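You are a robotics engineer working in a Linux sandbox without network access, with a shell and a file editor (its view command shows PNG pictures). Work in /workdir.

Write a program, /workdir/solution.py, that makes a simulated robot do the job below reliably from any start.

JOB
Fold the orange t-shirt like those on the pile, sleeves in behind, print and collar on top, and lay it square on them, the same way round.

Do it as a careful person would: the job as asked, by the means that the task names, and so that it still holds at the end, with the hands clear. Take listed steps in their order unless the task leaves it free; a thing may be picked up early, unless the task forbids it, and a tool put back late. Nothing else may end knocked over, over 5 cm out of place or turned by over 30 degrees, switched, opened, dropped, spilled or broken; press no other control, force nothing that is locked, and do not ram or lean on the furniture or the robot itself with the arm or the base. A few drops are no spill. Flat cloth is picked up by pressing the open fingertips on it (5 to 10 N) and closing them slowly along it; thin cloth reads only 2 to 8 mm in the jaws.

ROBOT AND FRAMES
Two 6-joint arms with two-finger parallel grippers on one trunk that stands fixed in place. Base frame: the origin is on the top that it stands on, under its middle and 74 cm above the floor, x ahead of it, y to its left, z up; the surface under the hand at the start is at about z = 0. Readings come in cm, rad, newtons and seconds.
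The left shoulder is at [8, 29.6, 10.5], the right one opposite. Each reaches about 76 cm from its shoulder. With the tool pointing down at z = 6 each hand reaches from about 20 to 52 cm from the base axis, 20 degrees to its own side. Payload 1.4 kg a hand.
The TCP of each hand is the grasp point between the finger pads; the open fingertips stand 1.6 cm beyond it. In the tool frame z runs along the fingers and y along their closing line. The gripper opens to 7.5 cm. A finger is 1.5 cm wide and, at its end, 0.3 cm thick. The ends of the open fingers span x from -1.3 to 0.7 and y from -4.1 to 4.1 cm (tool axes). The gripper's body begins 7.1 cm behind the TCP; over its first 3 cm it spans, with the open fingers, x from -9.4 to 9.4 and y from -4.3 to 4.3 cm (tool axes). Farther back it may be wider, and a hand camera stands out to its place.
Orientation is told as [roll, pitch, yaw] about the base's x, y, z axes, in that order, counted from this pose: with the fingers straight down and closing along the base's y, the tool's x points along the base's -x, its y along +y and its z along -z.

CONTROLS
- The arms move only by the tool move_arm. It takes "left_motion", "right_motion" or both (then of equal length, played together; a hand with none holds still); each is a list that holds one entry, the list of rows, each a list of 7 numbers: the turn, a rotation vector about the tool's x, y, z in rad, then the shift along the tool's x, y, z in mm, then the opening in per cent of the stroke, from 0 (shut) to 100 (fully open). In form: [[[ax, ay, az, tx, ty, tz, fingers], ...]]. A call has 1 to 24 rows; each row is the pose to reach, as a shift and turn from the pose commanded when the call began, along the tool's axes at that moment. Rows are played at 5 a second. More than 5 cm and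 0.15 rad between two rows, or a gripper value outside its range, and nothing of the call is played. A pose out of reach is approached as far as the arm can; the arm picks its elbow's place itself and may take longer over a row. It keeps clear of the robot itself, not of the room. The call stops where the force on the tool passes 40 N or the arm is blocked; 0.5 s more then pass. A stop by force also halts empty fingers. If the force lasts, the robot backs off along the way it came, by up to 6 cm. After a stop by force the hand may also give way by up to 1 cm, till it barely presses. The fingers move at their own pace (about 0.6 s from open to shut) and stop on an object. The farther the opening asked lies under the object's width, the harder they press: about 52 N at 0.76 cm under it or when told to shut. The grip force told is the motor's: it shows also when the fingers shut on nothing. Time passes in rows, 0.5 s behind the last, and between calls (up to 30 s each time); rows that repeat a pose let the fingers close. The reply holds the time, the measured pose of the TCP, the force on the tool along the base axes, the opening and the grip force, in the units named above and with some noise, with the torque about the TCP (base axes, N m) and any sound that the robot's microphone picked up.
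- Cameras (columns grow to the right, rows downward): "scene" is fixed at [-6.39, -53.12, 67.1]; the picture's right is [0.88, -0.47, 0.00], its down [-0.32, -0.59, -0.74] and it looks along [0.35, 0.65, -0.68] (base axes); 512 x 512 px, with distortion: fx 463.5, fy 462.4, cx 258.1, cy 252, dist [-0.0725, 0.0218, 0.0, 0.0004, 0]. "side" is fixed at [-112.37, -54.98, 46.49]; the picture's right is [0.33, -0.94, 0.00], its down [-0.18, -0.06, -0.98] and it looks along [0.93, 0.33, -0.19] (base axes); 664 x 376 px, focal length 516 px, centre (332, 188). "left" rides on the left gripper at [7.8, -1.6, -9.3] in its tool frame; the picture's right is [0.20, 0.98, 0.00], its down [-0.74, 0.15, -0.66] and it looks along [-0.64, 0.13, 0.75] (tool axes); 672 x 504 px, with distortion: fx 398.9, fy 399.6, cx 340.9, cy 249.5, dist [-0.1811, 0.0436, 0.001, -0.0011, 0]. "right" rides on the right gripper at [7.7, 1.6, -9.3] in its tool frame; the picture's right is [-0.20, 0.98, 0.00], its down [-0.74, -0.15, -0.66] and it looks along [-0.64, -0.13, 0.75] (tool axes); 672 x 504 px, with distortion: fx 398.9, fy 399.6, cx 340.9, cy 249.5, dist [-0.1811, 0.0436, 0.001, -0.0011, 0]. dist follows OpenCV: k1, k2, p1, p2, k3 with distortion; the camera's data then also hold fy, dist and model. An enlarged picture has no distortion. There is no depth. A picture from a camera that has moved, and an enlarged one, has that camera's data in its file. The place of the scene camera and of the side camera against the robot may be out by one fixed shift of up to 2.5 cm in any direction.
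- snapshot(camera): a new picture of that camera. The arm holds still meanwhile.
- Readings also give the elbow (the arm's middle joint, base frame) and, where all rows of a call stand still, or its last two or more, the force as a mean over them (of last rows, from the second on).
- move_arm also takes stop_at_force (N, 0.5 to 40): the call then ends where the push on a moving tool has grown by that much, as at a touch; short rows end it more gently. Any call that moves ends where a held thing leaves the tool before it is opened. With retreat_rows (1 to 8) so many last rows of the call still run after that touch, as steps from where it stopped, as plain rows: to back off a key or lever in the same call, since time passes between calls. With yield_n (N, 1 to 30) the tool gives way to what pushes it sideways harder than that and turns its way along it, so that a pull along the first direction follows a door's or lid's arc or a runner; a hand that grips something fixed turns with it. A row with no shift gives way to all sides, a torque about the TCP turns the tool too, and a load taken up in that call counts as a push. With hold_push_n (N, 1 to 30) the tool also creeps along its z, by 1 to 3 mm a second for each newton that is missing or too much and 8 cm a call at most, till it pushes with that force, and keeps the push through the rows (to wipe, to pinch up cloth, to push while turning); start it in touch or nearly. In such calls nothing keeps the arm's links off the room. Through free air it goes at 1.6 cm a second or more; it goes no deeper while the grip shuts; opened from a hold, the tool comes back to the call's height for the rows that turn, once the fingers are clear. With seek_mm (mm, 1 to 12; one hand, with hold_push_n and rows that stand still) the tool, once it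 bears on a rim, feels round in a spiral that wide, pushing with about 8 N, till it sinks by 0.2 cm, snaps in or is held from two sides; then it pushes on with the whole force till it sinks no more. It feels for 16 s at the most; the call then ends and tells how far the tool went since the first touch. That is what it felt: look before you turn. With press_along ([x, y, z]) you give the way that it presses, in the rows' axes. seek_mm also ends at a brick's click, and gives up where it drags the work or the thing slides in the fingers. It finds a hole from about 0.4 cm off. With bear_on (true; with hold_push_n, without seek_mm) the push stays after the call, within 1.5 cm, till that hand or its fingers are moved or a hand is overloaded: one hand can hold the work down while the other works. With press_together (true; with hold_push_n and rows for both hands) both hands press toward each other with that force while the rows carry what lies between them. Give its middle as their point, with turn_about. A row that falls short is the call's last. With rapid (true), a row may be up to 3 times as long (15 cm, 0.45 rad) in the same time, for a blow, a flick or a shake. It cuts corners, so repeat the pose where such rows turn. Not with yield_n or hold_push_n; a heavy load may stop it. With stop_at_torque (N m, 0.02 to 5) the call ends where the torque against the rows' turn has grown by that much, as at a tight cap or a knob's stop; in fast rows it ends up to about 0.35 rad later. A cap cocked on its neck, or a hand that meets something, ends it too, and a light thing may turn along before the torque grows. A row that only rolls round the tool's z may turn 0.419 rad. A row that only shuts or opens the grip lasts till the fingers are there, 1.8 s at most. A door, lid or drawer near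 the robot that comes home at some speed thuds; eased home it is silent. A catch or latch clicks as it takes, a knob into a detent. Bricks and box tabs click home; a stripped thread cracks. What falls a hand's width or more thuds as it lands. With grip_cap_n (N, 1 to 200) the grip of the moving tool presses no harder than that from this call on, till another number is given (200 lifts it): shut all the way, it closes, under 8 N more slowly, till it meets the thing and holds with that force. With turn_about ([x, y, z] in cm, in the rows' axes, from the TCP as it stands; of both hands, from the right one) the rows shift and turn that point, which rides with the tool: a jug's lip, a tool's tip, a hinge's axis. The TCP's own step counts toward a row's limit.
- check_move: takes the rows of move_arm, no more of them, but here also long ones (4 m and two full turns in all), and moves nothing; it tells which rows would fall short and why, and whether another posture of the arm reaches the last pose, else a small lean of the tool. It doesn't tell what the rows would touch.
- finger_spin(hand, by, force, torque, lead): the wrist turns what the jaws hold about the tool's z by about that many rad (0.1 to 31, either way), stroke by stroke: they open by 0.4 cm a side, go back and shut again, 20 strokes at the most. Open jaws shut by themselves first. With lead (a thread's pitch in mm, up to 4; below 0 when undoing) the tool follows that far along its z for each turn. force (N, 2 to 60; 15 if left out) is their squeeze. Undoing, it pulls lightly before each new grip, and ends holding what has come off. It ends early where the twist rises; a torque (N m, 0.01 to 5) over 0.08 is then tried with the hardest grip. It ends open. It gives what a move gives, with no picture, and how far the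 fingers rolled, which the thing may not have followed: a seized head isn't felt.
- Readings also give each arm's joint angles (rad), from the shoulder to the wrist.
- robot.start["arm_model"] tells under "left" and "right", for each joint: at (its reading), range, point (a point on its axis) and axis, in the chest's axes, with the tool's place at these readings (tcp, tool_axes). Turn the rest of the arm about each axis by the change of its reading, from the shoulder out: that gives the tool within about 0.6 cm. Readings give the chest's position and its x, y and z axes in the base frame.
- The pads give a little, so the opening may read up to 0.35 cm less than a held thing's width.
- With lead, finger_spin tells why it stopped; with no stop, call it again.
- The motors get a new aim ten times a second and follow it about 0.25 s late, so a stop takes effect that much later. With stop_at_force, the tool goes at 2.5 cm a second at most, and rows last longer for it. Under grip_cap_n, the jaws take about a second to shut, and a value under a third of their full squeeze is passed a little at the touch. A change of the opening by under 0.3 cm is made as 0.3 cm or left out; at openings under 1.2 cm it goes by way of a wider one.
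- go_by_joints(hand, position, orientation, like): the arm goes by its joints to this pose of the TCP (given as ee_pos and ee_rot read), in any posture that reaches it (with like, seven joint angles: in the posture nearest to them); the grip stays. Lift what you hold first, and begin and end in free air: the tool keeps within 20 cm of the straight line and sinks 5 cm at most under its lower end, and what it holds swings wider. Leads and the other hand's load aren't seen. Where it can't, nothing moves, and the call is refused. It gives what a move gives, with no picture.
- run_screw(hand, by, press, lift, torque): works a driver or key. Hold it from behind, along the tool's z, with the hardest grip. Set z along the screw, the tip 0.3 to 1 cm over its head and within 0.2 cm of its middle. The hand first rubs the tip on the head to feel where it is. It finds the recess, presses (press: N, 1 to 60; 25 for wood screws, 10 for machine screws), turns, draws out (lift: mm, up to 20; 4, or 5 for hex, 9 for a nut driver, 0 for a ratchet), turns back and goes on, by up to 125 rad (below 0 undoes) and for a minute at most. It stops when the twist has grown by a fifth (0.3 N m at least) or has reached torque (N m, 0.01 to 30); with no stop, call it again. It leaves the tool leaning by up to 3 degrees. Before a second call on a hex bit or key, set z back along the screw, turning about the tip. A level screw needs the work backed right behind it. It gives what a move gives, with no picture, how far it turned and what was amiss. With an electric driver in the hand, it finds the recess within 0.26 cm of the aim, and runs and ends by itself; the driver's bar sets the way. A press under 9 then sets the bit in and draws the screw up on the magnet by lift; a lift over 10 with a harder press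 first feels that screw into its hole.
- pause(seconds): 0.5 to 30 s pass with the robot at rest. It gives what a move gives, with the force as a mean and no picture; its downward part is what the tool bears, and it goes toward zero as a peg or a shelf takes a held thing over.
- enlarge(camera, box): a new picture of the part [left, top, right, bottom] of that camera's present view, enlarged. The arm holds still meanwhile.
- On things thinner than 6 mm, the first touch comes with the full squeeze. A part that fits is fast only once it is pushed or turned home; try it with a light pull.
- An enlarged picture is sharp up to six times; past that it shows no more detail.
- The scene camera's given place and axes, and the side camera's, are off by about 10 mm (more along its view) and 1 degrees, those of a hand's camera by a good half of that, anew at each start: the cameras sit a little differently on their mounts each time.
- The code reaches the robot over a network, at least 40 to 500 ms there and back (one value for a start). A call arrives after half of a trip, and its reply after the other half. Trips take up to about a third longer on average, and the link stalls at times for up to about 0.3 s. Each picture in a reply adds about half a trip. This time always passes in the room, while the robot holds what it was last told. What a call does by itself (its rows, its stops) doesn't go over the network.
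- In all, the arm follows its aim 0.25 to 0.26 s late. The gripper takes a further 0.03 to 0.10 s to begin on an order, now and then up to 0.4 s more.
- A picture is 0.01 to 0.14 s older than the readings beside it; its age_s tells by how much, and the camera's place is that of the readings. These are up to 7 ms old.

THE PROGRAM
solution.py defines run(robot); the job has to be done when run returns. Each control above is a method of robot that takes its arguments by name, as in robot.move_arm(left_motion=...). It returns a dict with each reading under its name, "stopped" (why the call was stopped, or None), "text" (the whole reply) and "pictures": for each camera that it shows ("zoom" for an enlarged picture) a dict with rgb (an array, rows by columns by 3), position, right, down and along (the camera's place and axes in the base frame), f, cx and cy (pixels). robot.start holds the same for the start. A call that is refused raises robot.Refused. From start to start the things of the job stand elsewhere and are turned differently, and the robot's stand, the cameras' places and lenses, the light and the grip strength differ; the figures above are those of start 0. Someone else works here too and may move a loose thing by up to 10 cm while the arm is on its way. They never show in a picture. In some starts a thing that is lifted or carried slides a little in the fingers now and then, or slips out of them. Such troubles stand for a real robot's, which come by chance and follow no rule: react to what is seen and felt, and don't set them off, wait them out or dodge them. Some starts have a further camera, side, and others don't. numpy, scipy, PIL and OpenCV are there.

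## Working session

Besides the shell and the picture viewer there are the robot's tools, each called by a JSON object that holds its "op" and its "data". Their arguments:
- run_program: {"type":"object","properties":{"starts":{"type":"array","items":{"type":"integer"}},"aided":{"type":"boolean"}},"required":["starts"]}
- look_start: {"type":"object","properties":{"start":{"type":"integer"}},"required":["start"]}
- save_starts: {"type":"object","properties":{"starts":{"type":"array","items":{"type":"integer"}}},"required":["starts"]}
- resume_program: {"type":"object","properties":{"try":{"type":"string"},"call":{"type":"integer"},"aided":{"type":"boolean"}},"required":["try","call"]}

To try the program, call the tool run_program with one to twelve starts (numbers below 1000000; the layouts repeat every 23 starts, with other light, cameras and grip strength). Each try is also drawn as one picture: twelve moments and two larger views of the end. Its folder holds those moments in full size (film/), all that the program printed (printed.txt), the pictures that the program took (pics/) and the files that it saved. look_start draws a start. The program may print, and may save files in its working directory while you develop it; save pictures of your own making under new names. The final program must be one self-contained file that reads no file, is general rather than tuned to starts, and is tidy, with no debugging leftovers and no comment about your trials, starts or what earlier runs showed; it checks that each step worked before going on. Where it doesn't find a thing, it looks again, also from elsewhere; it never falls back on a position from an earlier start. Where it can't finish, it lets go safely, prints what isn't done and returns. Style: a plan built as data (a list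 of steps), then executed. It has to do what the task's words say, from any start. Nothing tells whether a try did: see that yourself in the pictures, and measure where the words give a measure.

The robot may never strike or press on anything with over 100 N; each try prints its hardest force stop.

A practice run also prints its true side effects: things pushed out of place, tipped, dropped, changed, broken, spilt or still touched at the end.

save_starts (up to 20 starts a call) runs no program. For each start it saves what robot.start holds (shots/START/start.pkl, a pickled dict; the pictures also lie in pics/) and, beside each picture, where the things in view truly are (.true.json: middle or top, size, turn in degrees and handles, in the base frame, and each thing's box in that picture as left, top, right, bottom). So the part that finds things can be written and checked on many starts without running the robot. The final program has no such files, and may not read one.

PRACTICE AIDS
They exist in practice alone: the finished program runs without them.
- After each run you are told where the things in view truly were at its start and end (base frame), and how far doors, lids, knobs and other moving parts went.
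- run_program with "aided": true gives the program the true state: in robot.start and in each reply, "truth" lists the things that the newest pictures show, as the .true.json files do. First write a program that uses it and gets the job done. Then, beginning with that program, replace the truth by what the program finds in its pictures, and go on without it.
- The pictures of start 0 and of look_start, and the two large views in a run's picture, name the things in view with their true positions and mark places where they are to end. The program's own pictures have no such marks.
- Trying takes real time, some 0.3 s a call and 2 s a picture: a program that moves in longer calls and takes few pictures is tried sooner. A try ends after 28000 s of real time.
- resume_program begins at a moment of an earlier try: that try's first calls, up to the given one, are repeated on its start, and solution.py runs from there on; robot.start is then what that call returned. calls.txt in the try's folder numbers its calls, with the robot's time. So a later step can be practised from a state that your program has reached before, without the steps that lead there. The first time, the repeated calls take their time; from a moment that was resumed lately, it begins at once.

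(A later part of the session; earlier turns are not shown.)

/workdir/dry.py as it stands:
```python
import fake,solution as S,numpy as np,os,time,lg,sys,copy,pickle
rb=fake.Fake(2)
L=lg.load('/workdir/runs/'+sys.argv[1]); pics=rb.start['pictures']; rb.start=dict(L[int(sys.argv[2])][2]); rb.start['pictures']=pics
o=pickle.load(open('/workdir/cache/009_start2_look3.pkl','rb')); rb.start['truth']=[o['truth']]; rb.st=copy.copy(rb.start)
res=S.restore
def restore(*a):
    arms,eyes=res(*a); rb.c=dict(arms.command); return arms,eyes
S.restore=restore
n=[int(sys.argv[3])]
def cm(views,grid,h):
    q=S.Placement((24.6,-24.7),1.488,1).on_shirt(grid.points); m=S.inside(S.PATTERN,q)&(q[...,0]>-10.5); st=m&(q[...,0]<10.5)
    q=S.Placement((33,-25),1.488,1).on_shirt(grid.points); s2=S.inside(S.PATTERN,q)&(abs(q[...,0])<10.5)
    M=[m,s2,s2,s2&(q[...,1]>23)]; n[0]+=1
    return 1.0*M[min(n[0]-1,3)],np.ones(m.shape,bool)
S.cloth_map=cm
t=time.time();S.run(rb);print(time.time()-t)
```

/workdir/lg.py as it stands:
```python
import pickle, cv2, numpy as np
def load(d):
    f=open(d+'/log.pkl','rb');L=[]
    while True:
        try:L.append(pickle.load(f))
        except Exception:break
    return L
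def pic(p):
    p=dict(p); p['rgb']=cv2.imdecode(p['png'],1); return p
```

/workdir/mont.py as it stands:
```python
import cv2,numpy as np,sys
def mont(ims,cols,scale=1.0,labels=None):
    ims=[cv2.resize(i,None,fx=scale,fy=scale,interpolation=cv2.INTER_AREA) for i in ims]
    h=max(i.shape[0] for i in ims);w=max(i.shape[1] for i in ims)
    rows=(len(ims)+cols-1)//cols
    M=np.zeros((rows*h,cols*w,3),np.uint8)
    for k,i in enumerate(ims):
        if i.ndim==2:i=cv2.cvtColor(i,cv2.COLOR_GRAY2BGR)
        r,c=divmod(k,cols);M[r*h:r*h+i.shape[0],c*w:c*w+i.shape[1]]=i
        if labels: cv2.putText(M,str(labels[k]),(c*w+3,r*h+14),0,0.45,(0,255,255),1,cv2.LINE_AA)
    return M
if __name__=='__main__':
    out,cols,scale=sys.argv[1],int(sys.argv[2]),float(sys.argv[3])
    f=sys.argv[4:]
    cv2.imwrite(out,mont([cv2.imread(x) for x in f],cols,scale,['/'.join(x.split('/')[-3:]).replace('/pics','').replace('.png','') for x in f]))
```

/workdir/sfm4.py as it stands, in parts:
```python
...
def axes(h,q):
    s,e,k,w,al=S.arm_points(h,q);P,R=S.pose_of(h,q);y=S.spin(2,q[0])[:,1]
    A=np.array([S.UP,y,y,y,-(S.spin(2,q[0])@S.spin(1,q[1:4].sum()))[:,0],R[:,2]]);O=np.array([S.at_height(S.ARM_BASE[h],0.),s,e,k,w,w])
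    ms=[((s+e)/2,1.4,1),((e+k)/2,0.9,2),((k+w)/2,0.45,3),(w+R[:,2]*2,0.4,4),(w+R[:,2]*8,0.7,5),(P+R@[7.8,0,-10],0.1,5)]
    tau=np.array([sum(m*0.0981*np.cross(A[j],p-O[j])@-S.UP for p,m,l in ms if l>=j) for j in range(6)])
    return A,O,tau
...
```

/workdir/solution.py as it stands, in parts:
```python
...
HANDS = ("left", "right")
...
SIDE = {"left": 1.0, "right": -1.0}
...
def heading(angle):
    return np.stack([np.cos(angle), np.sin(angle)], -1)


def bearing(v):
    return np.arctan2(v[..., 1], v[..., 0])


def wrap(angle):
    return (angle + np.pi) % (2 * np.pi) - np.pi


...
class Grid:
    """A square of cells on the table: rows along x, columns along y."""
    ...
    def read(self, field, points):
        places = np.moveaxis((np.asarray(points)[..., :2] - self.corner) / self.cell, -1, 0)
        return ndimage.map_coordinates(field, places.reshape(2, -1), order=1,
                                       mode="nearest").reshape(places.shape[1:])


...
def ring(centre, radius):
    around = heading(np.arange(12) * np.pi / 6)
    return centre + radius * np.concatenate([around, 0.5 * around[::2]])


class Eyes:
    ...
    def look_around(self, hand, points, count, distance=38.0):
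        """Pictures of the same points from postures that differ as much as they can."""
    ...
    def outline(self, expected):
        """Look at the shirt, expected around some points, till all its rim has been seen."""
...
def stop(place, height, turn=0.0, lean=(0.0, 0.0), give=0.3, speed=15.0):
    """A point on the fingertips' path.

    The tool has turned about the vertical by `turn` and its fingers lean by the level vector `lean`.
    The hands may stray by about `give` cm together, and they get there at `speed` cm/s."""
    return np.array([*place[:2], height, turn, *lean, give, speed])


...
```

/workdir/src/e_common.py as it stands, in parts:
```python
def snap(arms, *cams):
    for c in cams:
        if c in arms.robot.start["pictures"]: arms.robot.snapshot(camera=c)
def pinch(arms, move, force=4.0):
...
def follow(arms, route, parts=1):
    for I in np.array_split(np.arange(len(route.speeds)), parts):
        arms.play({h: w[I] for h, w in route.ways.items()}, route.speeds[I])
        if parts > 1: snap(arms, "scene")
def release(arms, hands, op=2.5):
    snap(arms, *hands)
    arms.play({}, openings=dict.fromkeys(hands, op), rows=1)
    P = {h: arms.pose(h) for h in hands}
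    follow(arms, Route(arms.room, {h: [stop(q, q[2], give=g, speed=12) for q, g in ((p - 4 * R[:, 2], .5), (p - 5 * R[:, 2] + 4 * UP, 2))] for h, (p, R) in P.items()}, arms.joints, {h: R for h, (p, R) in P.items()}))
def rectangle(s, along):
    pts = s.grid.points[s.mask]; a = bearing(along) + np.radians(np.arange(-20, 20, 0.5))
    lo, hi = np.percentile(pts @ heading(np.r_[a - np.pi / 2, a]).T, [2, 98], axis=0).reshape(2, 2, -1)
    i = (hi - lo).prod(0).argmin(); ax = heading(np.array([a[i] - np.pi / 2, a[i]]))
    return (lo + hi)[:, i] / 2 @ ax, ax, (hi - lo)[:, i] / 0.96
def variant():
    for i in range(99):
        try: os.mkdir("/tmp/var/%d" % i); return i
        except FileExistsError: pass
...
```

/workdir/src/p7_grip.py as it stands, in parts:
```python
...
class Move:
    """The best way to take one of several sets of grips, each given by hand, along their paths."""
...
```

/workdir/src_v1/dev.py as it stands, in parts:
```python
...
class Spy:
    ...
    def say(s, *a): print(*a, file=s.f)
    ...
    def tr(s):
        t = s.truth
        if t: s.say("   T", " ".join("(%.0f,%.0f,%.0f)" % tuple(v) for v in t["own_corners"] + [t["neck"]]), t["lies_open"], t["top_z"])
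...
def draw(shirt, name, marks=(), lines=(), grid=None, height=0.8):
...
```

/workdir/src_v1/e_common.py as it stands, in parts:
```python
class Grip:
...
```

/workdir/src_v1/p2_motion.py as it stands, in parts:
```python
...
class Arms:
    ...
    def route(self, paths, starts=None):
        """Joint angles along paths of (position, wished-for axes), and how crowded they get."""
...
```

```bash
cd /workdir && grep -v snap runs/020_start2/dev.txt | tail -22 | cut -c1-170; ls runs/020_start2/pics | grep png | tr '\n' ' '; python3 mont.py v/m.png 2 1.5 runs/020_start2/top8.png runs/020_start2/top9.png
```

```text
rect [36.27059226 -2.71329347] 89.45437383553926 [22.14036175 46.33073765]
#15 work move real=26 t=298.2 L10(25.3,-2.4,8.5) e(0.0,-0.6,-0.4) F(2.8,-2.8,2.3) w4.0 R10(46.5,-2.3,8.7) e(0.9,0.8,-0.1) F(-10.1,-3.8,-5.9) w4.03 
#16 work move real=27 t=299.3 L2(25.7,-2.7,4.1) e(-0.1,-0.2,0.1) F(1.6,0.6,3.4) w4.0 R2(45.9,-2.1,4.3) e(-0.3,0.6,0.3) F(0.8,0.5,2.4) w4.03 
#17 work move real=28 t=300.2 R1(46.9,-2.3,4.3) e(0.7,0.4,0.3) F(-4.3,-1.7,0.4) w4.03 
#18 work move real=33 t=301.8 L4(25.8,-2.9,0.5) e(0.7,-1.7,1.9) F(0.6,0.6,8.9) w4.0 R4(46.4,-2.8,0.4) e(1.0,0.6,1.9) F(0.8,0.8,10.2) w4.03 
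#21 work move real=52 t=304.8 L7(27.3,-3.1,0.5) e(1.3,-2.5,2.5) F(-5.5,4.3,5.4) w0.41 R7(45.7,-2.5,0.4) e(2.0,1.2,2.6) F(6.5,1.7,11.4) w0.33 
#22 work move real=58 t=305.9 L2(27.6,-3.5,1.7) e(0.4,-0.9,-0.3) F(-0.8,-0.5,-3.7) w0.41 R2(45.7,-2.2,1.9) e(0.7,0.4,-0.1) F(-3.7,-2.3,-2.4) w0.33 
#25 work move real=77 t=308.9 L7(26.5,-3.7,17.7) e(0.7,-1.3,-0.2) F(2.5,-0.3,-3.4) w0.41 R7(45.6,-2.9,16.7) e(0.5,-0.2,-1.2) F(-4.5,0.1,-4.7) w0.33 
#27 work move real=92 t=311.4 L7(26.6,-7.9,29.0) e(0.0,-0.7,0.0) F(-3.0,5.3,-8.2) w0.41 R7(42.8,-15.6,28.3) e(0.5,-0.4,-0.7) F(7.1,-2.0,6.4) w0.33 
#29 work move real=111 t=314.2 L8(33.5,-24.5,29.5) e(-0.6,-0.1,0.1) F(-3.3,9.8,-9.7) w0.37 R8(40.2,-39.3,28.5) e(0.2,-0.5,-1.0) F(-0.3,0.2,-2.3) w0.33 
#31 work move real=134 t=317.2 L9(34.9,-38.6,26.1) e(-1.3,-0.7,0.6) F(-5.9,13.8,-4.7) w0.37 R9(34.6,-57.2,25.4) e(0.4,0.1,-0.2) F(2.3,0.9,1.7) w0.3 
#33 work move real=157 t=320.4 L9(22.8,-37.5,13.4) e(-0.6,-0.9,-1.9) F(1.9,-4.7,-0.8) w0.37 R9(21.3,-56.4,14.7) e(0.0,-0.4,-0.7) F(1.1,-4.5,2.4) w0.3 
#35 work move real=174 t=323.1 L7(16.7,-36.5,7.7) e(-0.2,-0.5,1.3) F(-4.1,4.5,1.9) w0.37 R7(15.1,-55.6,6.3) e(0.2,-0.4,-0.0) F(2.1,0.2,4.0) w0.3 
   T (34,-41,0) (30,-57,5) (32,-57,4) (30,-37,0) (38,-46,3) 0.34 7.9
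#39 work move real=212 t=330.0 L1(16.6,-36.3,7.1) e(-0.3,-0.4,0.7) F(-3.2,8.3,-0.3) w2.48 R1(14.7,-55.9,6.1) e(-0.1,-0.6,-0.2) F(1.0,-0.1,3.1) w2.52 
#40 work move real=219 t=331.8 L4(19.9,-33.4,12.0) e(-0.1,-0.5,-0.5) F(-5.4,6.4,-4.6) w2.44 R4(13.6,-58.0,14.0) e(-0.2,-0.8,-0.5) F(0.3,1.1,-4.1) w2.52 
#41 after move real=220 t=334.6 L9(15.2,5.4,24.5) e(-0.1,-0.7,0.7) F(-0.2,-1.8,3.3) w2.44 
#42 after move real=221 t=337.5 R10(25.8,-43.2,27.3) e(0.3,0.2,-0.3) F(0.5,0.2,4.0) w7.51 
#43 after paus real=222 t=338.9 
#45 after move real=225 t=343.9 R19(26.8,-52.3,30.5) e(-0.1,-0.6,-0.3) F(-0.3,3.7,-5.9) w7.51 
#46 after paus real=225 t=345.3 
   T (34,-41,0) (30,-57,5) (32,-57,4) (30,-37,0) (38,-47,3) 0.36 8.0
238_left.png 239_right.png 242_left.png 243_right.png 247_right.png 250_right.png 255_left.png 256_right.png 260_left.png 261_right.png 263_scene.png 265_scene.png 267_scene.png 269_scene.png 271_scene.png 273_scene.png 274_left.png 275_right.png 281_right.png 285_right.png 286_scene.png 
```

View /workdir/v/m.png

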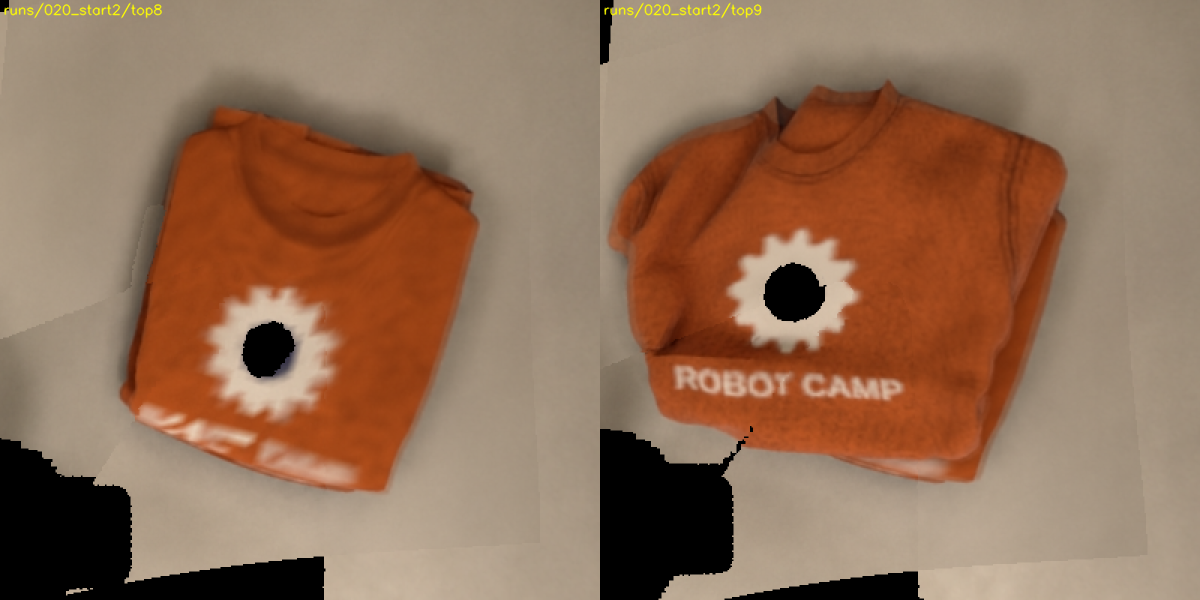

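View /workdir/runs/020_start2/film.png

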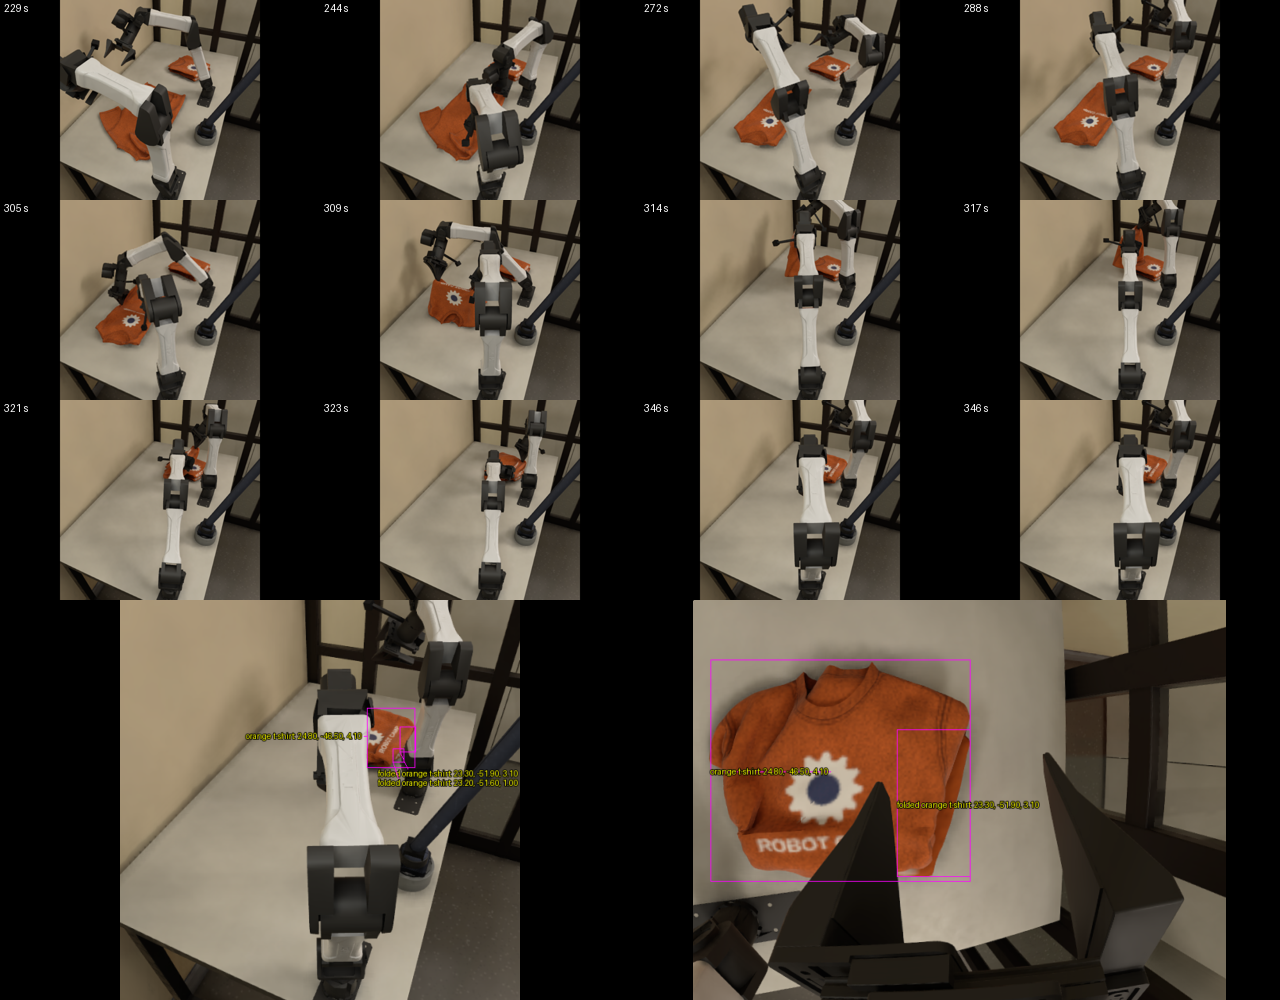

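```bash
cd /workdir/runs/020_start2 && python3 - <<'EOF'
import cv2,glob,numpy as np
fs=[f'pics/{n}_scene.png' for n in (263,265,267,269)]+sorted(glob.glob('film/*'))[5:6]
ims=[cv2.imread(f) for f in fs]; print([i.shape for i in ims])
ims=[cv2.resize(i[int(.1*i.shape[0]):int(.7*i.shape[0]),int(.1*i.shape[1]):int(.7*i.shape[1])],(500,500),interpolation=cv2.INTER_CUBIC) for i in ims[:4]]
cv2.imwrite('/workdir/v/m.png',np.concatenate(ims,1))
EOF
cd /workdir; python3 - <<'EOF'
import lg,numpy as np
for l in lg.load('runs/020_start2'):
    for t in l[2].get('truth') or []:
        if 'neck' in t and l[0]=='move_arm' and l[3]=='work': print(round(l[2]['t']),t['own_corners'],t['neck'])
EOF
```

```text
[(512, 512, 3), (512, 512, 3), (512, 512, 3), (512, 512, 3), (400, 640, 3)]
298 [[34.1, -26.5, 0.2], [43.5, -23.3, 0.2], [39.7, 12.6, 0.5], [39.9, 9.9, 0.1]] [38.3, 20.1, 0.6]
299 [[34.1, -26.5, 0.2], [43.5, -23.3, 0.2], [39.7, 12.6, 0.5], [39.9, 9.9, 0.1]] [38.3, 20.1, 0.6]
300 [[34.1, -26.5, 0.2], [43.5, -23.3, 0.2], [39.7, 12.6, 0.5], [39.9, 9.9, 0.1]] [38.3, 20.1, 0.6]
302 [[34.1, -26.5, 0.2], [43.5, -23.3, 0.2], [39.7, 12.6, 0.6], [39.9, 9.9, 0.1]] [38.3, 20.0, 0.6]
305 [[34.1, -26.4, 0.3], [43.5, -23.3, 0.2], [39.4, 12.1, 0.4], [39.7, 9.5, 0.1]] [37.4, 19.6, 0.5]
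306 [[34.1, -26.4, 0.2], [43.5, -23.2, 0.2], [39.4, 12.1, 0.4], [39.7, 9.5, 0.1]] [37.1, 19.5, 0.5]
309 [[32.4, -15.8, 0.2], [42.7, -13.9, 0.2], [44.8, -3.0, 0.1], [28.1, -7.8, 0.9]] [35.9, 5.4, 1.3]
311 [[26.7, -11.5, 7.0], [42.2, -18.3, 7.6], [43.4, -17.7, 11.2], [26.7, -9.0, 11.2]] [36.4, -9.3, 7.8]
314 [[33.2, -26.9, 6.5], [38.6, -41.8, 7.7], [39.7, -41.2, 10.9], [34.2, -24.5, 11.3]] [40.0, -29.1, 7.7]
317 [[32.8, -41.2, 2.7], [33.4, -56.8, 4.5], [34.3, -57.1, 7.6], [34.6, -38.3, 8.0]] [37.1, -45.8, 5.0]
320 [[34.4, -41.3, 0.2], [31.2, -57.1, 4.3], [34.1, -57.2, 4.1], [30.5, -37.2, 0.1]] [38.8, -46.5, 1.8]
323 [[33.8, -41.4, 0.3], [30.5, -56.8, 4.6], [32.5, -56.7, 4.2], [30.0, -36.9, 0.1]] [38.5, -46.5, 2.7]
330 [[33.8, -41.4, 0.3], [30.5, -56.8, 4.6], [32.5, -56.7, 4.2], [30.0, -36.9, 0.1]] [38.5, -46.6, 2.7]
332 [[33.8, -41.4, 0.3], [30.5, -56.8, 4.6], [32.5, -56.7, 4.2], [30.1, -36.9, 0.1]] [38.5, -46.6, 2.7]
```

View /workdir/v/m.png

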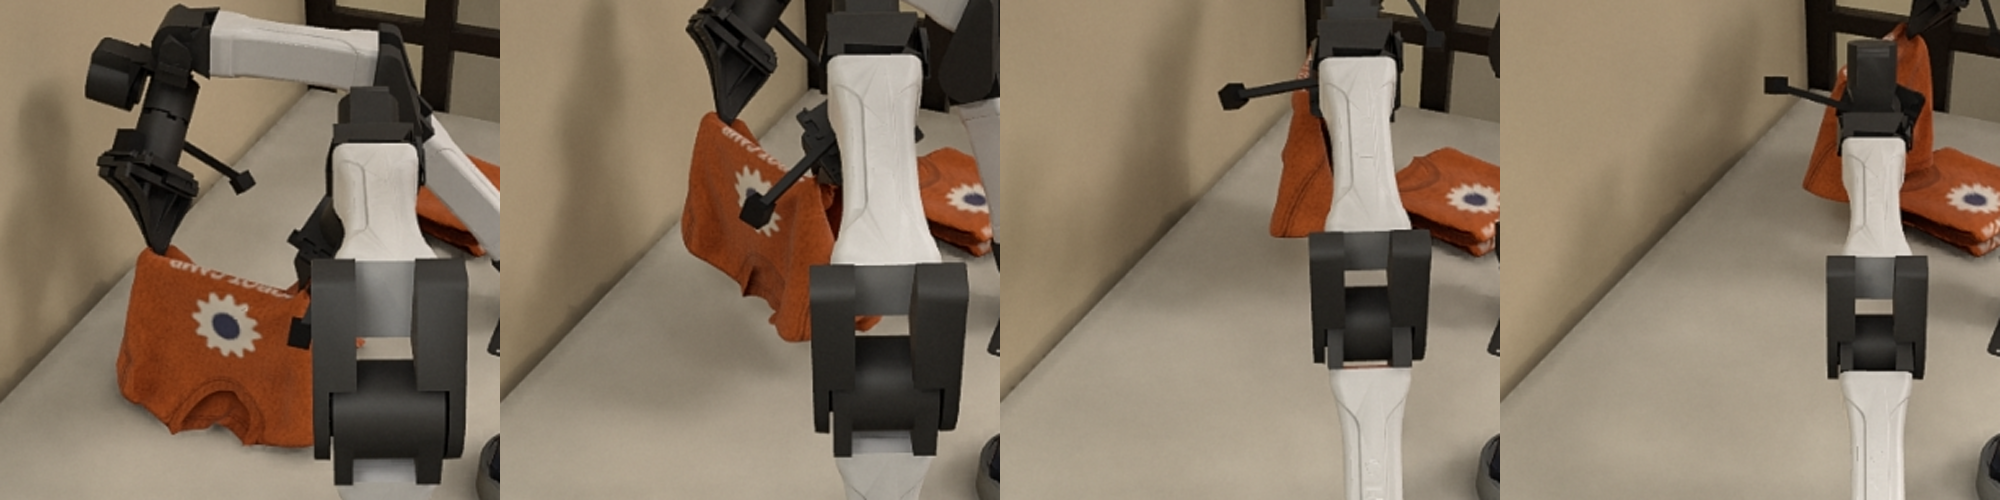

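```bash
cd /workdir
python3 mont.py v/m.png 4 1.2 runs/013_start2/top*.png; cat src/e6.py; grep -v snap runs/013_start2/dev.txt | tail -12 | cut -c1-170; head -12 src/e7.py
```

```text
def run(robot):
    r = Spy(robot)
    try: go(r, *restore(r, BASE, 0))
    except Exception: r.say(traceback.format_exc()); print("failed")
def scoop_axes(d, tilt, sign):
    z = at_height(d * np.sin(tilt), -np.cos(tilt)); y = sign * at_height(d * np.cos(tilt), np.sin(tilt))
    return np.stack([np.cross(y, z), y, z], 1)
def J(h, tip, R):
    j, slack = joints_for(h, tip - FINGER_BEYOND * R[:, 2], R)
    if slack < 0.02: raise Failure(f"no reach {tip} {j} {slack}")
    return j
def scoop(arms, h, edge, d, depth=6.0, tilt=1.15, op=7.0, sign=1):
    R = scoop_axes(d, tilt, sign); n = sign * R[:, 1] * (op / 2 + 0.3)
    at = lambda a, z: J(h, at_height(edge + a * d, z) + n, R)
    push = lambda j: j + push_offset(h, j, -3.0 * UP)
    arms.make_way(OTHER[h], balls_of(h, np.array([at(-3, 6), at(depth, 0), at(22, 20)])), RADII, 10)
    arms.travel({h: at(-3, 7)}, {h: op}); arms.play({h: [at(-3, 3)]}); arms.trim([h])
    arms.play({h: [at(-3, 0), push(at(-3, 0))]}, 8); snap(arms, h)
    arms.play({h: [push(at(a, 0)) for a in np.linspace(-2, depth, 5)]}, 6); snap(arms, h, "scene")
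    arms.play({h: [at(depth + 0.3, 0)]}, openings={h: 0.0}, rows=6); snap(arms, h)
    return (at_height(edge + depth * d, 0) + n)[:2]
BASE = "012_start2"
def go(r, arms, eyes):
    n = [0]; V = variant(); r.say("variant", V, time.ctime())
    def look(pts):
        r.tag = "look%d" % n[0]; s = eyes.outline(pts); r.tr(); r.tag = "work"
        t = r.truth; K = np.array(t["own_corners"] + [t["neck"]])[:, :2]; r.say("   area", s.area)
        draw(s, "top%d.png" % n[0], zip("1234n", K), grid=Grid(s.centre, 30, 0.15)); n[0] += 1
        return s
    def rim(p): return s.rim[np.linalg.norm(s.rim - p, axis=1).argmin()]
    pl = Placement((24.6, -24.7), 1.488, 1)
    s = look(pl.on_table(np.maximum(PATTERN[::9], [-12, -9])))
    sc, pl = fit_pattern(s, 1.0 * (PATTERN[:, 0] > -9))[0]; out, along = pl.axes
    a, b = (s.rim[((s.rim - p) @ d - 0.3 * np.linalg.norm(s.rim - p, axis=1)).argmax()] for p, d in ((pl.on_table(HEM_CORNER), unit(out - along)), (pl.on_table(SLEEVE_END), unit(out + 0.3 * along))))
    line = unit(b - a)
    G = [edge_grip(p, unit(s.inward(p) + l), 3.0) for p, l in ((a, line), (b, -line))]
    fold_over(arms, pinch(arms, G), pl.on_table([10.3, 0]), out)
    box = lambda w, t0, t1: np.array([[x, t] for x in (-w, 0, w) for t in np.linspace(t0, t1, 5)])
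    s = look(pl.on_table(box(12, -2, 49)))
    c, ax, size = rectangle(s, along); r.say("rect", c, np.degrees(bearing(ax[1])), size)
    G = [edge_grip(rim(c + [size[0] / 2, t] @ ax), -ax[0], 3.0) for t in (-13, 13)]
    held = pinch(arms, G)
    arms.carry({h: [(p + [k * 10, k * 3, z], R) for k, z in ((0.2, 2.5), (1, 2), (1, 0.8))] for h, (p, R) in held.items()}, 10); release(arms, HANDS)
    s = look(c + [10, 3] + box(12, -25, 25) @ ax)
    c, ax, size = rectangle(s, along); r.say("rect", c, np.degrees(bearing(ax[1])), size)
    G = [edge_grip(rim(c + [k * size[0] / 2, 2.0 - size[1] / 2] @ ax), -k * ax[0], 3.0) for k in (-1, 1)]
    held = pinch(arms, G)
    fold_over(arms, held, c - 0.7 * ax[1], -ax[1], tilt=0.5, top=15, land=2.2)
    s = look(c + box(12, -3, 25) @ ax)
    c, ax, size = rectangle(s, along); r.say("rect", c, np.degrees(bearing(ax[1])), size)
    carry_packet(r, arms, eyes, s, c, ax, size)
def carry_packet(r, arms, eyes, s, c, ax, size, depth=6.0, sign=1):
    h = "right"; d = ax[1]; L = size[1] - depth
    p = scoop(arms, h, c - size[1] / 2 * d, d, depth, sign=sign)
    arms.carry({h: [(at_height(p + a * L * d, z), scoop_axes(d, t, sign)) for a, z, t in ((0.15, 0.55 * L, 0.8), (0.5, 0.9 * L, 0.35), (0.8, L + 3, 0.1), (0.6, L + 8, 0.1))]}, 12)
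    r.tr(); snap(arms, "scene", h)
    pile = arms.room.pile; cd = heading(pile.collar); fold = pile.centre - 12.0 * cd
    lay = [(at_height(fold + a * cd, z), scoop_axes(cd, t, 1)) for a, z, t in ((28, L + 8, 0.42), (28, L + 2.5, 0.3), (22, L + 2.5, 0.35), (depth + 0.4 * L, 5 + 0.68 * L, 0.6), (depth + 0.12 * L, 5 + 0.35 * L, 0.8), (depth, 5.8, 0.8))]
    arms.play({h: [arms.postures(h, *lay[0])[0][0]]}, 16); r.tr(); snap(arms, "scene", h)
    arms.carry({h: lay[1:4]}, 10); snap(arms, "scene", h)
    arms.carry({h: lay[4:]}, 10); snap(arms, "scene", h)
    p, R = arms.pose(h)
    arms.play({h: [J(h, p + 1.0 * UP, R)]}, openings={h: 3.5}, rows=3)
    arms.carry({h: [(p + at_height(-k * cd, z), scoop_axes(cd, t, 1)) for k, z, t in ((depth / 2, 1.5, 0.6), (depth + 1.0, 2.0, 0.4), (depth + 1, 7, 0.35))]}, 10)
    s.views = eyes.look_around("right", ring(pile.centre, 15.0), 2, 40.0); r.tr(); snap(arms, "scene")
    draw(s, "top9.png", grid=Grid(pile.centre, 20, 0.1), height=5.5)
    ~~~~~~~~~^^^^^^^^^^^^^^^^^^^^^^^^^^^^^^^^^^^^^^^^^^^^^^^^^^^^^^^^^^^^^
  File "solution.py", line 293, in play
    self.send({hand: between(way, places) for hand, way in ways.items()},
    ~~~~~~~~~^^^^^^^^^^^^^^^^^^^^^^^^^^^^^^^^^^^^^^^^^^^^^^^^^^^^^^^^^^^^
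              {hand: self.opening[hand] + shares * (openings.get(hand, self.opening[hand])
              ^^^^^^^^^^^^^^^^^^^^^^^^^^^^^^^^^^^^^^^^^^^^^^^^^^^^^^^^^^^^^^^^^^^^^^^^^^^^
                                                    - self.opening[hand]) for hand in ways})
                                                    ^^^^^^^^^^^^^^^^^^^^^^^^^^^^^^^^^^^^^^^^
  File "solution.py", line 324, in send
    raise Failure(reason)
<run_path>.Failure: stopped in row 4 (right hand): the force on the tool passed its limit at 40 N (the readings are from after the stop); the commanded pose is now the me

def run(robot):
    r = Spy(robot)
    try: go(r, *restore(r, BASE, 0))
    except Exception: r.say(traceback.format_exc()); print("failed")
def scoop_axes(d, tilt, sign):
    z = at_height(d * np.sin(tilt), -np.cos(tilt)); y = sign * at_height(d * np.cos(tilt), np.sin(tilt))
    return np.stack([np.cross(y, z), y, z], 1)
def J(h, tip, R):
    j, slack = joints_for(h, tip - FINGER_BEYOND * R[:, 2], R)
    if slack < 0.02: raise Failure(f"no reach {tip} {j} {slack}")
    return j
def scoop(arms, h, edge, d, depth=6.0, tilt=1.15, op=7.0, sign=1):
```

View /workdir/v/m.png

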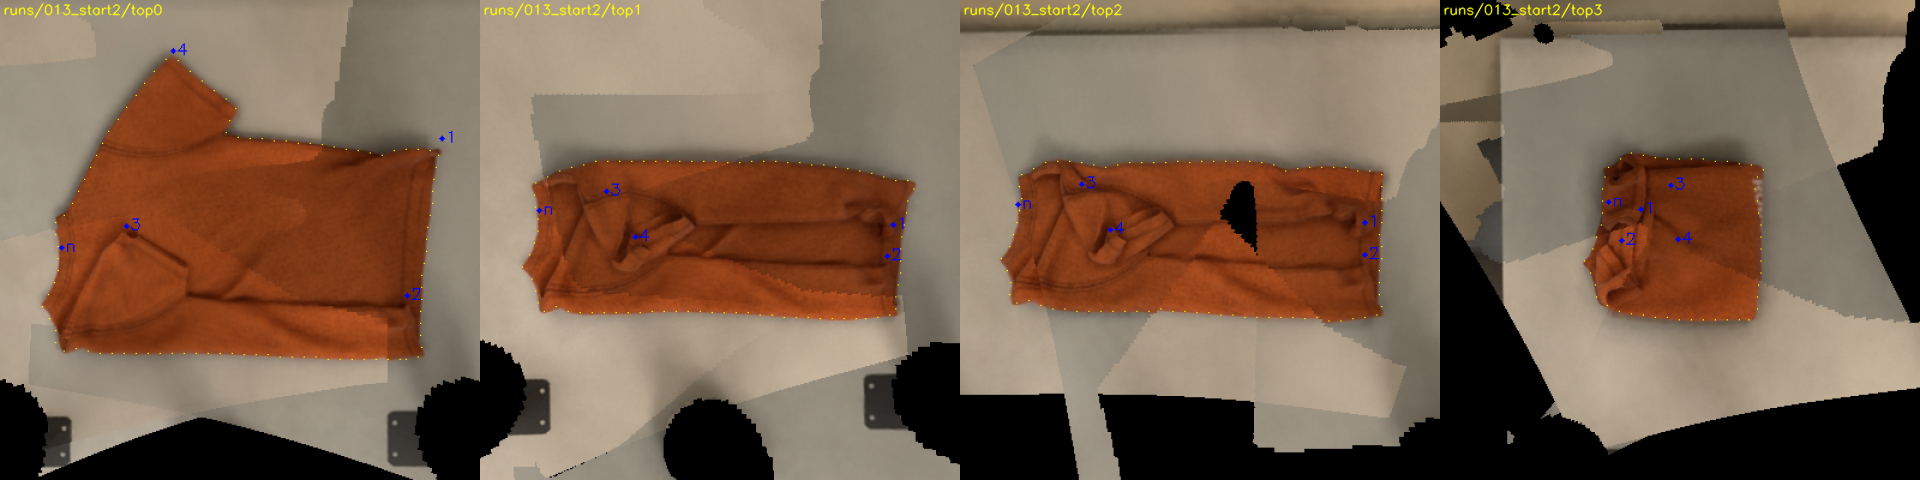

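```bash
cd /workdir && grep -n "BASE =" src/e7.py; grep rect runs/013_start2/dev.txt; cat > src/e11.py <<'EOF'
BASE = "013_start2"
def go(r, arms, eyes):
    V = variant(); r.say("variant", V, time.ctime()); pile = arms.room.pile
    r.tag = "look0"; s = eyes.outline(ring(np.array([36., 12.]), 17.)); r.tag = "work"; r.tr()
    c, ax, size = rectangle(s, heading(-1.57)); r.say("rect", c, np.degrees(bearing(ax[1])), size)
    def rim(p): return s.rim[np.linalg.norm(s.rim - p, axis=1).argmin()]
    b0 = bearing(ax[1]); cb = pile.collar + 0.12; cd = heading(cb); turn = wrap(cb - b0); top = 4.1
    fold = pile.centre - 10 * pile.axes[1] - 1.0 * pile.axes[0]; m = c + (size[1] / 2 - 1.5) * ax[1]; a = ax[1]
    S = [(m - 3 * a, 10, 0, 1, 12, .2), (m - 12 * a, 19, 0, 2, 12, 0), (m - 18 * a, 25, 0, 4, 12, 0), (m - 12 * a, 29, 0.2 * turn, 6, 12, 0), (fold + 22 * cd, 26 + top, turn, 1.5, 16, 0), (fold + 19 * cd, 21 + top, turn, .5, 8, 0), (fold + 10 * cd, 15 + top, turn, .5, 10, .2), (fold + 3 * cd, 7.5 + top, turn, .4, 10, .5), (fold, 2.5 + top, turn, .3, 8, .7)]
    G = {}
    for h in HANDS:
        inset, inward = [([0, 1.5], [1, 0]), ([2.2, 0], [0, -1]), ([0, 0], [1, -1])][V % 3]
        e = rim(c + (size / 2 - inset) * [-SIDE[h], 1] @ ax); half = size[0] / 2 - [1.5, 2.2, 1.5][V % 3]
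        G[h] = Grip(e, np.array(inward) * [SIDE[h], 1] @ ax, [stop(q + half * n, z, t, -0.4 * n + l * (cd if t else -a), g, v) for q, z, t, g, v, l in S for n in [heading(b0 + t + SIDE[h] * np.pi / 2)]], 3.2, 0.2, 4.6)
    move = Move(arms.room, [G]); r.say(move.cost, *[move.route.ways[h][[0, -1]].round(1) for h in HANDS])
    pinch(arms, move); follow(arms, move.route, 6); r.tr(); release(arms, HANDS)
    r.tag = "after"; s.views = eyes.look_around("right", ring(pile.centre, 15.0), 2, 40.0); r.tr(); snap(arms, "scene")
    draw(s, "top9.png", grid=Grid(pile.centre, 20, 0.1), height=6)
EOF
cat src/p[1-9]*.py src/dev.py src/e_common.py src/e11.py > solution.py; cd /tmp/dry; rm -rf /tmp/var/*; for i in 0 1 2; do rm -f log.pkl; START=2 python3 /workdir/dry.py 013_start2 63 3; grep -v "^#" dev.txt | tail -8 | cut -c1-150; done; rm -rf /tmp/var/*
```

```text
21:BASE = "013_start2"
rect [25.5178029  -1.08097326] 88.43300312727779 [19.05761566 46.09901578]
rect [34.94758603  1.49757649] 89.93300312727777 [18.88261201 45.84668823]
rect [35.16366435 14.7466139 ] 86.93300312727777 [19.87197135 20.41528943]
2.302095890045166
variant 0 Thu Dec 24 06:57:10 2026
   T (29,-21,1) (53,-1,0) (44,32,1) (38,10,1) (35,26,0) 0.47 3.7
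rect [35.84826808  9.58508261] -92.45437383553924 [20.93394921 23.39817792]
16.20978300002158 [[-0.6  0.7  1.   1.1 -0.4  0.9]
 [-1.2  1.4  0.5 -0.  -0.9 -1.3]] [[ 1.   0.1  2.   0.5  0.1 -0.4]
 [-1.4 -0.8  2.9  0.3  0.3 -2. ]]
   T (29,-21,1) (53,-1,0) (44,32,1) (38,10,1) (35,26,0) 0.47 3.7
   T (29,-21,1) (53,-1,0) (44,32,1) (38,10,1) (35,26,0) 0.47 3.7
failed
0.9830155372619629
    try: go(r, *restore(r, BASE, 0))
         ~~^^^^^^^^^^^^^^^^^^^^^^^^^
  File "/workdir/solution.py", line 1277, in go
    move = Move(arms.room, [G]); r.say(move.cost, *[move.route.ways[h][[0, -1]].round(1) for h in HANDS])
  File "/workdir/solution.py", line 1146, in __init__
    raise Failure("the arms do not reach or have no room for the move")
solution.Failure: the arms do not reach or have no room for the move

failed
0.9655053615570068
    try: go(r, *restore(r, BASE, 0))
         ~~^^^^^^^^^^^^^^^^^^^^^^^^^
  File "/workdir/solution.py", line 1277, in go
    move = Move(arms.room, [G]); r.say(move.cost, *[move.route.ways[h][[0, -1]].round(1) for h in HANDS])
  File "/workdir/solution.py", line 1146, in __init__
    raise Failure("the arms do not reach or have no room for the move")
solution.Failure: the arms do not reach or have no room for the move
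```

```bash
cd /workdir && python3 - <<'EOF'
s=open('src/e11.py').read()
s=s.replace("cb = pile.collar + 0.12; cd = heading(cb); turn = wrap(cb - b0); top = 4.1","cb = -1.2; cd = heading(cb); turn = wrap(cb - b0); top = 0")
s=s.replace("fold = pile.centre - 10 * pile.axes[1] - 1.0 * pile.axes[0];","C = np.array([36., 8]); fold = C - 10 * cd;")
s=s.replace("(fold + 22 * cd, 26 + top, turn, 1.5, 16, 0), (fold + 19 * cd, 21 + top, turn, .5, 8, 0), (fold + 10 * cd, 15 + top","(fold + 30 * cd, 26, turn, 3, 16, 0), (fold + 20 * cd, 23 + top, turn, 1.5, 16, 0), (fold + 17 * cd, 18 + top, turn, .5, 8, 0), (fold + 9 * cd, 13 + top")
s=s.replace("(m - 12 * a, 19, 0, 2, 12, 0), (m - 18 * a, 25, 0, 4, 12, 0), (m - 12 * a, 29,","(m - 12 * a, 17, 0, 2, 12, 0), (m - 17 * a, 22, 0, 4, 12, 0), (m - 12 * a, 26,")
s=s.replace("pile.centre, 15.0","C, 15.0").replace("Grid(pile.centre, 20, 0.1), height=6","Grid(C, 20, 0.1), height=1.5")
open('src/e11.py','w').write(s)
EOF
cat src/p[1-9]*.py src/dev.py src/e_common.py src/e11.py > solution.py; cd /tmp/dry; rm -rf /tmp/var/*; for i in 0 1 2; do rm -f log.pkl; START=2 python3 /workdir/dry.py 013_start2 63 3; grep -v "^#" dev.txt | tail -5 | cut -c1-150; done; rm -rf /tmp/var/*
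```

```text
2.174582004547119
1.6943095399243582 [[-0.6  0.8  0.9  1.2 -0.3  0.9]
 [-0.1  0.6  1.4  1.3 -0.5  1.1]] [[ 1.   0.1  2.   0.6  0.2 -0.6]
 [ 1.3  0.5  1.6  0.6 -0.2 -0.9]]
   T (29,-21,1) (53,-1,0) (44,32,1) (38,10,1) (35,26,0) 0.47 3.7
   T (29,-21,1) (53,-1,0) (44,32,1) (38,10,1) (35,26,0) 0.47 3.7
failed
0.9582016468048096
    move = Move(arms.room, [G]); r.say(move.cost, *[move.route.ways[h][[0, -1]].round(1) for h in HANDS])
  File "/workdir/solution.py", line 1146, in __init__
    raise Failure("the arms do not reach or have no room for the move")
solution.Failure: the arms do not reach or have no room for the move

failed
0.9576175212860107
    move = Move(arms.room, [G]); r.say(move.cost, *[move.route.ways[h][[0, -1]].round(1) for h in HANDS])
  File "/workdir/solution.py", line 1146, in __init__
    raise Failure("the arms do not reach or have no room for the move")
solution.Failure: the arms do not reach or have no room for the move
```

{"op": "resume_program", "data": {"try": "013_start2", "call": 226, "aided": true}}

```text
start 2: the program ran to its end; ended at 370 s after 38 calls; force stops 0; side effects: none; picture: runs/021_start2/film.png
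truly, at the start (base frame, cm): orange t-shirt middle [19.9, -1.0, 2.6], its own corners (two of the hem, then the upper outer ends) [[15.3, 0.6, 0.2], [20.7, -2.3, 2.7], [10.2, 7.0, 0.2], [17.8, -9.5, 0.1]], the middle of its top edge [27.0, 9.5, 0.3], 20% lying open; folded orange t-shirt middle [23.3, -51.9, 3.1], turned -107.0 degrees; folded orange t-shirt middle [23.2, -51.6, 1.0], turned -109.0 degrees
truly, at the end (base frame, cm): orange t-shirt middle [36.2, 8.2, 1.5], its own corners (two of the hem, then the upper outer ends) [[50.0, 3.0, 0.2], [29.0, -1.1, 0.9], [33.9, -1.0, 0.4], [44.4, 5.0, 1.5]], the middle of its top edge [42.1, -3.0, 0.5], 34% lying open
```

```bash
cd /workdir && cat > tk.py <<'EOF'
import lg,sys
last=None
for l in lg.load(sys.argv[1]):
    for t in l[2].get('truth') or []:
        if 'neck' in t and l[0]=='move_arm':
            s=' '.join('(%.0f,%.0f,%.0f)'%tuple(v) for v in t['own_corners']+[t['neck']])
            if s!=last: print(round(l[2]['t']),s,t['top_z'])
            last=s
EOF
python3 tk.py runs/021_start2; grep -v "snap" runs/021_start2/dev.txt | tail -20 | cut -c1-150 | head -14; python3 mont.py v/m.png 4 0.95 $(ls runs/021_start2/pics/*scene.png) runs/021_start2/top9.png
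```

```text
324 (39,20,4) (35,22,3) (42,16,1) (35,15,2) (40,24,0) 5.1
337 (39,19,4) (35,22,3) (42,16,1) (35,15,2) (40,24,0) 5.3
341 (35,27,0) (30,24,1) (41,17,3) (36,19,3) (38,23,0) 19.2
344 (45,18,1) (26,17,6) (33,13,6) (40,14,10) (41,12,4) 27.0
346 (50,1,1) (32,-3,6) (37,-7,8) (45,-2,10) (45,-6,5) 27.5
349 (51,1,0) (32,-0,3) (36,-4,5) (46,1,6) (43,-3,2) 25.2
352 (50,2,0) (30,-2,0) (34,-3,0) (45,3,1) (42,-6,1) 15.5
354 (50,3,0) (29,-1,1) (34,-1,0) (44,5,2) (42,-3,0) 5.4
#6 work move real=10 t=331.1 L2(43.8,5.7,3.7) e(0.2,-0.1,-0.3) F(-0.3,-0.7,2.4) w4.59 R2(25.5,7.3,3.9) e(-0.2,0.3,-0.1) F(1.2,0.8,2.6) w4.62 
#7 work move real=15 t=332.1 L1(44.0,5.7,3.5) e(0.4,-0.1,-0.5) F(5.2,-3.2,1.3) w4.59 R1(26.1,7.7,4.1) e(0.4,0.7,0.1) F(0.7,2.7,1.3) w4.62 
#8 work move real=25 t=333.6 L4(43.7,5.8,0.7) e(0.9,-0.6,2.0) F(1.4,-0.6,10.1) w4.59 R4(26.0,7.5,0.9) e(1.0,1.9,2.4) F(-0.7,1.2,10.3) w4.59 
#11 work move real=48 t=336.6 L7(42.6,5.6,0.7) e(1.7,-1.3,2.5) F(5.3,-0.3,11.7) w0.48 R7(27.7,7.5,1.0) e(1.5,2.7,3.2) F(-5.5,-5.4,6.7) w0.52 
#12 work move real=55 t=337.8 L2(42.6,5.4,2.0) e(0.5,-0.5,0.1) F(-4.5,3.4,-2.8) w0.41 R2(27.8,7.6,1.9) e(0.5,0.7,-0.1) F(-1.1,-1.4,-3.1) w0.44 
#15 work move real=80 t=341.2 L9(43.9,18.0,16.0) e(0.3,0.2,-0.8) F(0.5,0.2,-2.7) w0.41 R9(26.6,18.3,17.5) e(0.4,-0.2,0.6) F(-1.8,-7.3,-3.4) w0.44 
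#17 work move real=91 t=343.6 L6(43.3,15.8,25.7) e(-0.3,0.2,-0.0) F(-7.9,1.1,-7.0) w0.41 R6(26.6,15.7,25.5) e(0.4,0.8,-0.3) F(-0.5,-0.5,-4.1) w0.44 
#19 work move real=102 t=346.3 L6(47.9,1.3,25.8) e(-0.0,-0.1,-0.0) F(-10.6,2.3,-7.6) w0.37 R6(31.9,-2.5,25.5) e(0.5,0.8,-0.3) F(3.0,5.1,4.2) w0.44 
#21 work move real=111 t=348.6 L6(48.3,1.3,22.4) e(0.6,-0.4,-0.4) F(9.8,-3.8,5.0) w0.41 R6(31.7,-3.9,23.0) e(0.2,0.7,0.2) F(1.9,0.2,1.4) w0.44 
#23 work move real=124 t=351.5 L9(43.8,12.0,11.7) e(0.0,-0.1,-1.3) F(8.7,-2.4,2.1) w0.37 R9(27.6,6.3,13.4) e(0.0,0.5,0.4) F(1.4,-0.2,3.0) w0.44 
#25 work move real=139 t=354.3 L8(40.5,20.4,2.6) e(0.0,-0.1,0.1) F(-1.2,-0.7,2.3) w0.37 R8(24.2,14.5,3.1) e(-0.0,0.4,0.6) F(1.0,0.9,3.2) w0.44 
   T (50,3,0) (29,-1,1) (34,-1,0) (44,5,2) (42,-3,0) 0.33 5.4
#29 work move real=155 t=356.7 L1(40.7,20.6,2.4) e(0.2,0.1,-0.1) F(-2.8,-0.4,1.9) w2.48 R1(24.1,14.7,3.0) e(-0.2,0.6,0.5) F(0.8,1.7,2.9) w2.44 
#30 work move real=161 t=358.3 L4(41.8,23.3,9.6) e(0.4,0.1,-0.7) F(-0.6,-0.9,-3.2) w2.48 R4(22.6,13.4,10.4) e(-0.1,0.8,-0.4) F(1.8,-1.5,-3.7) w2.44 
```

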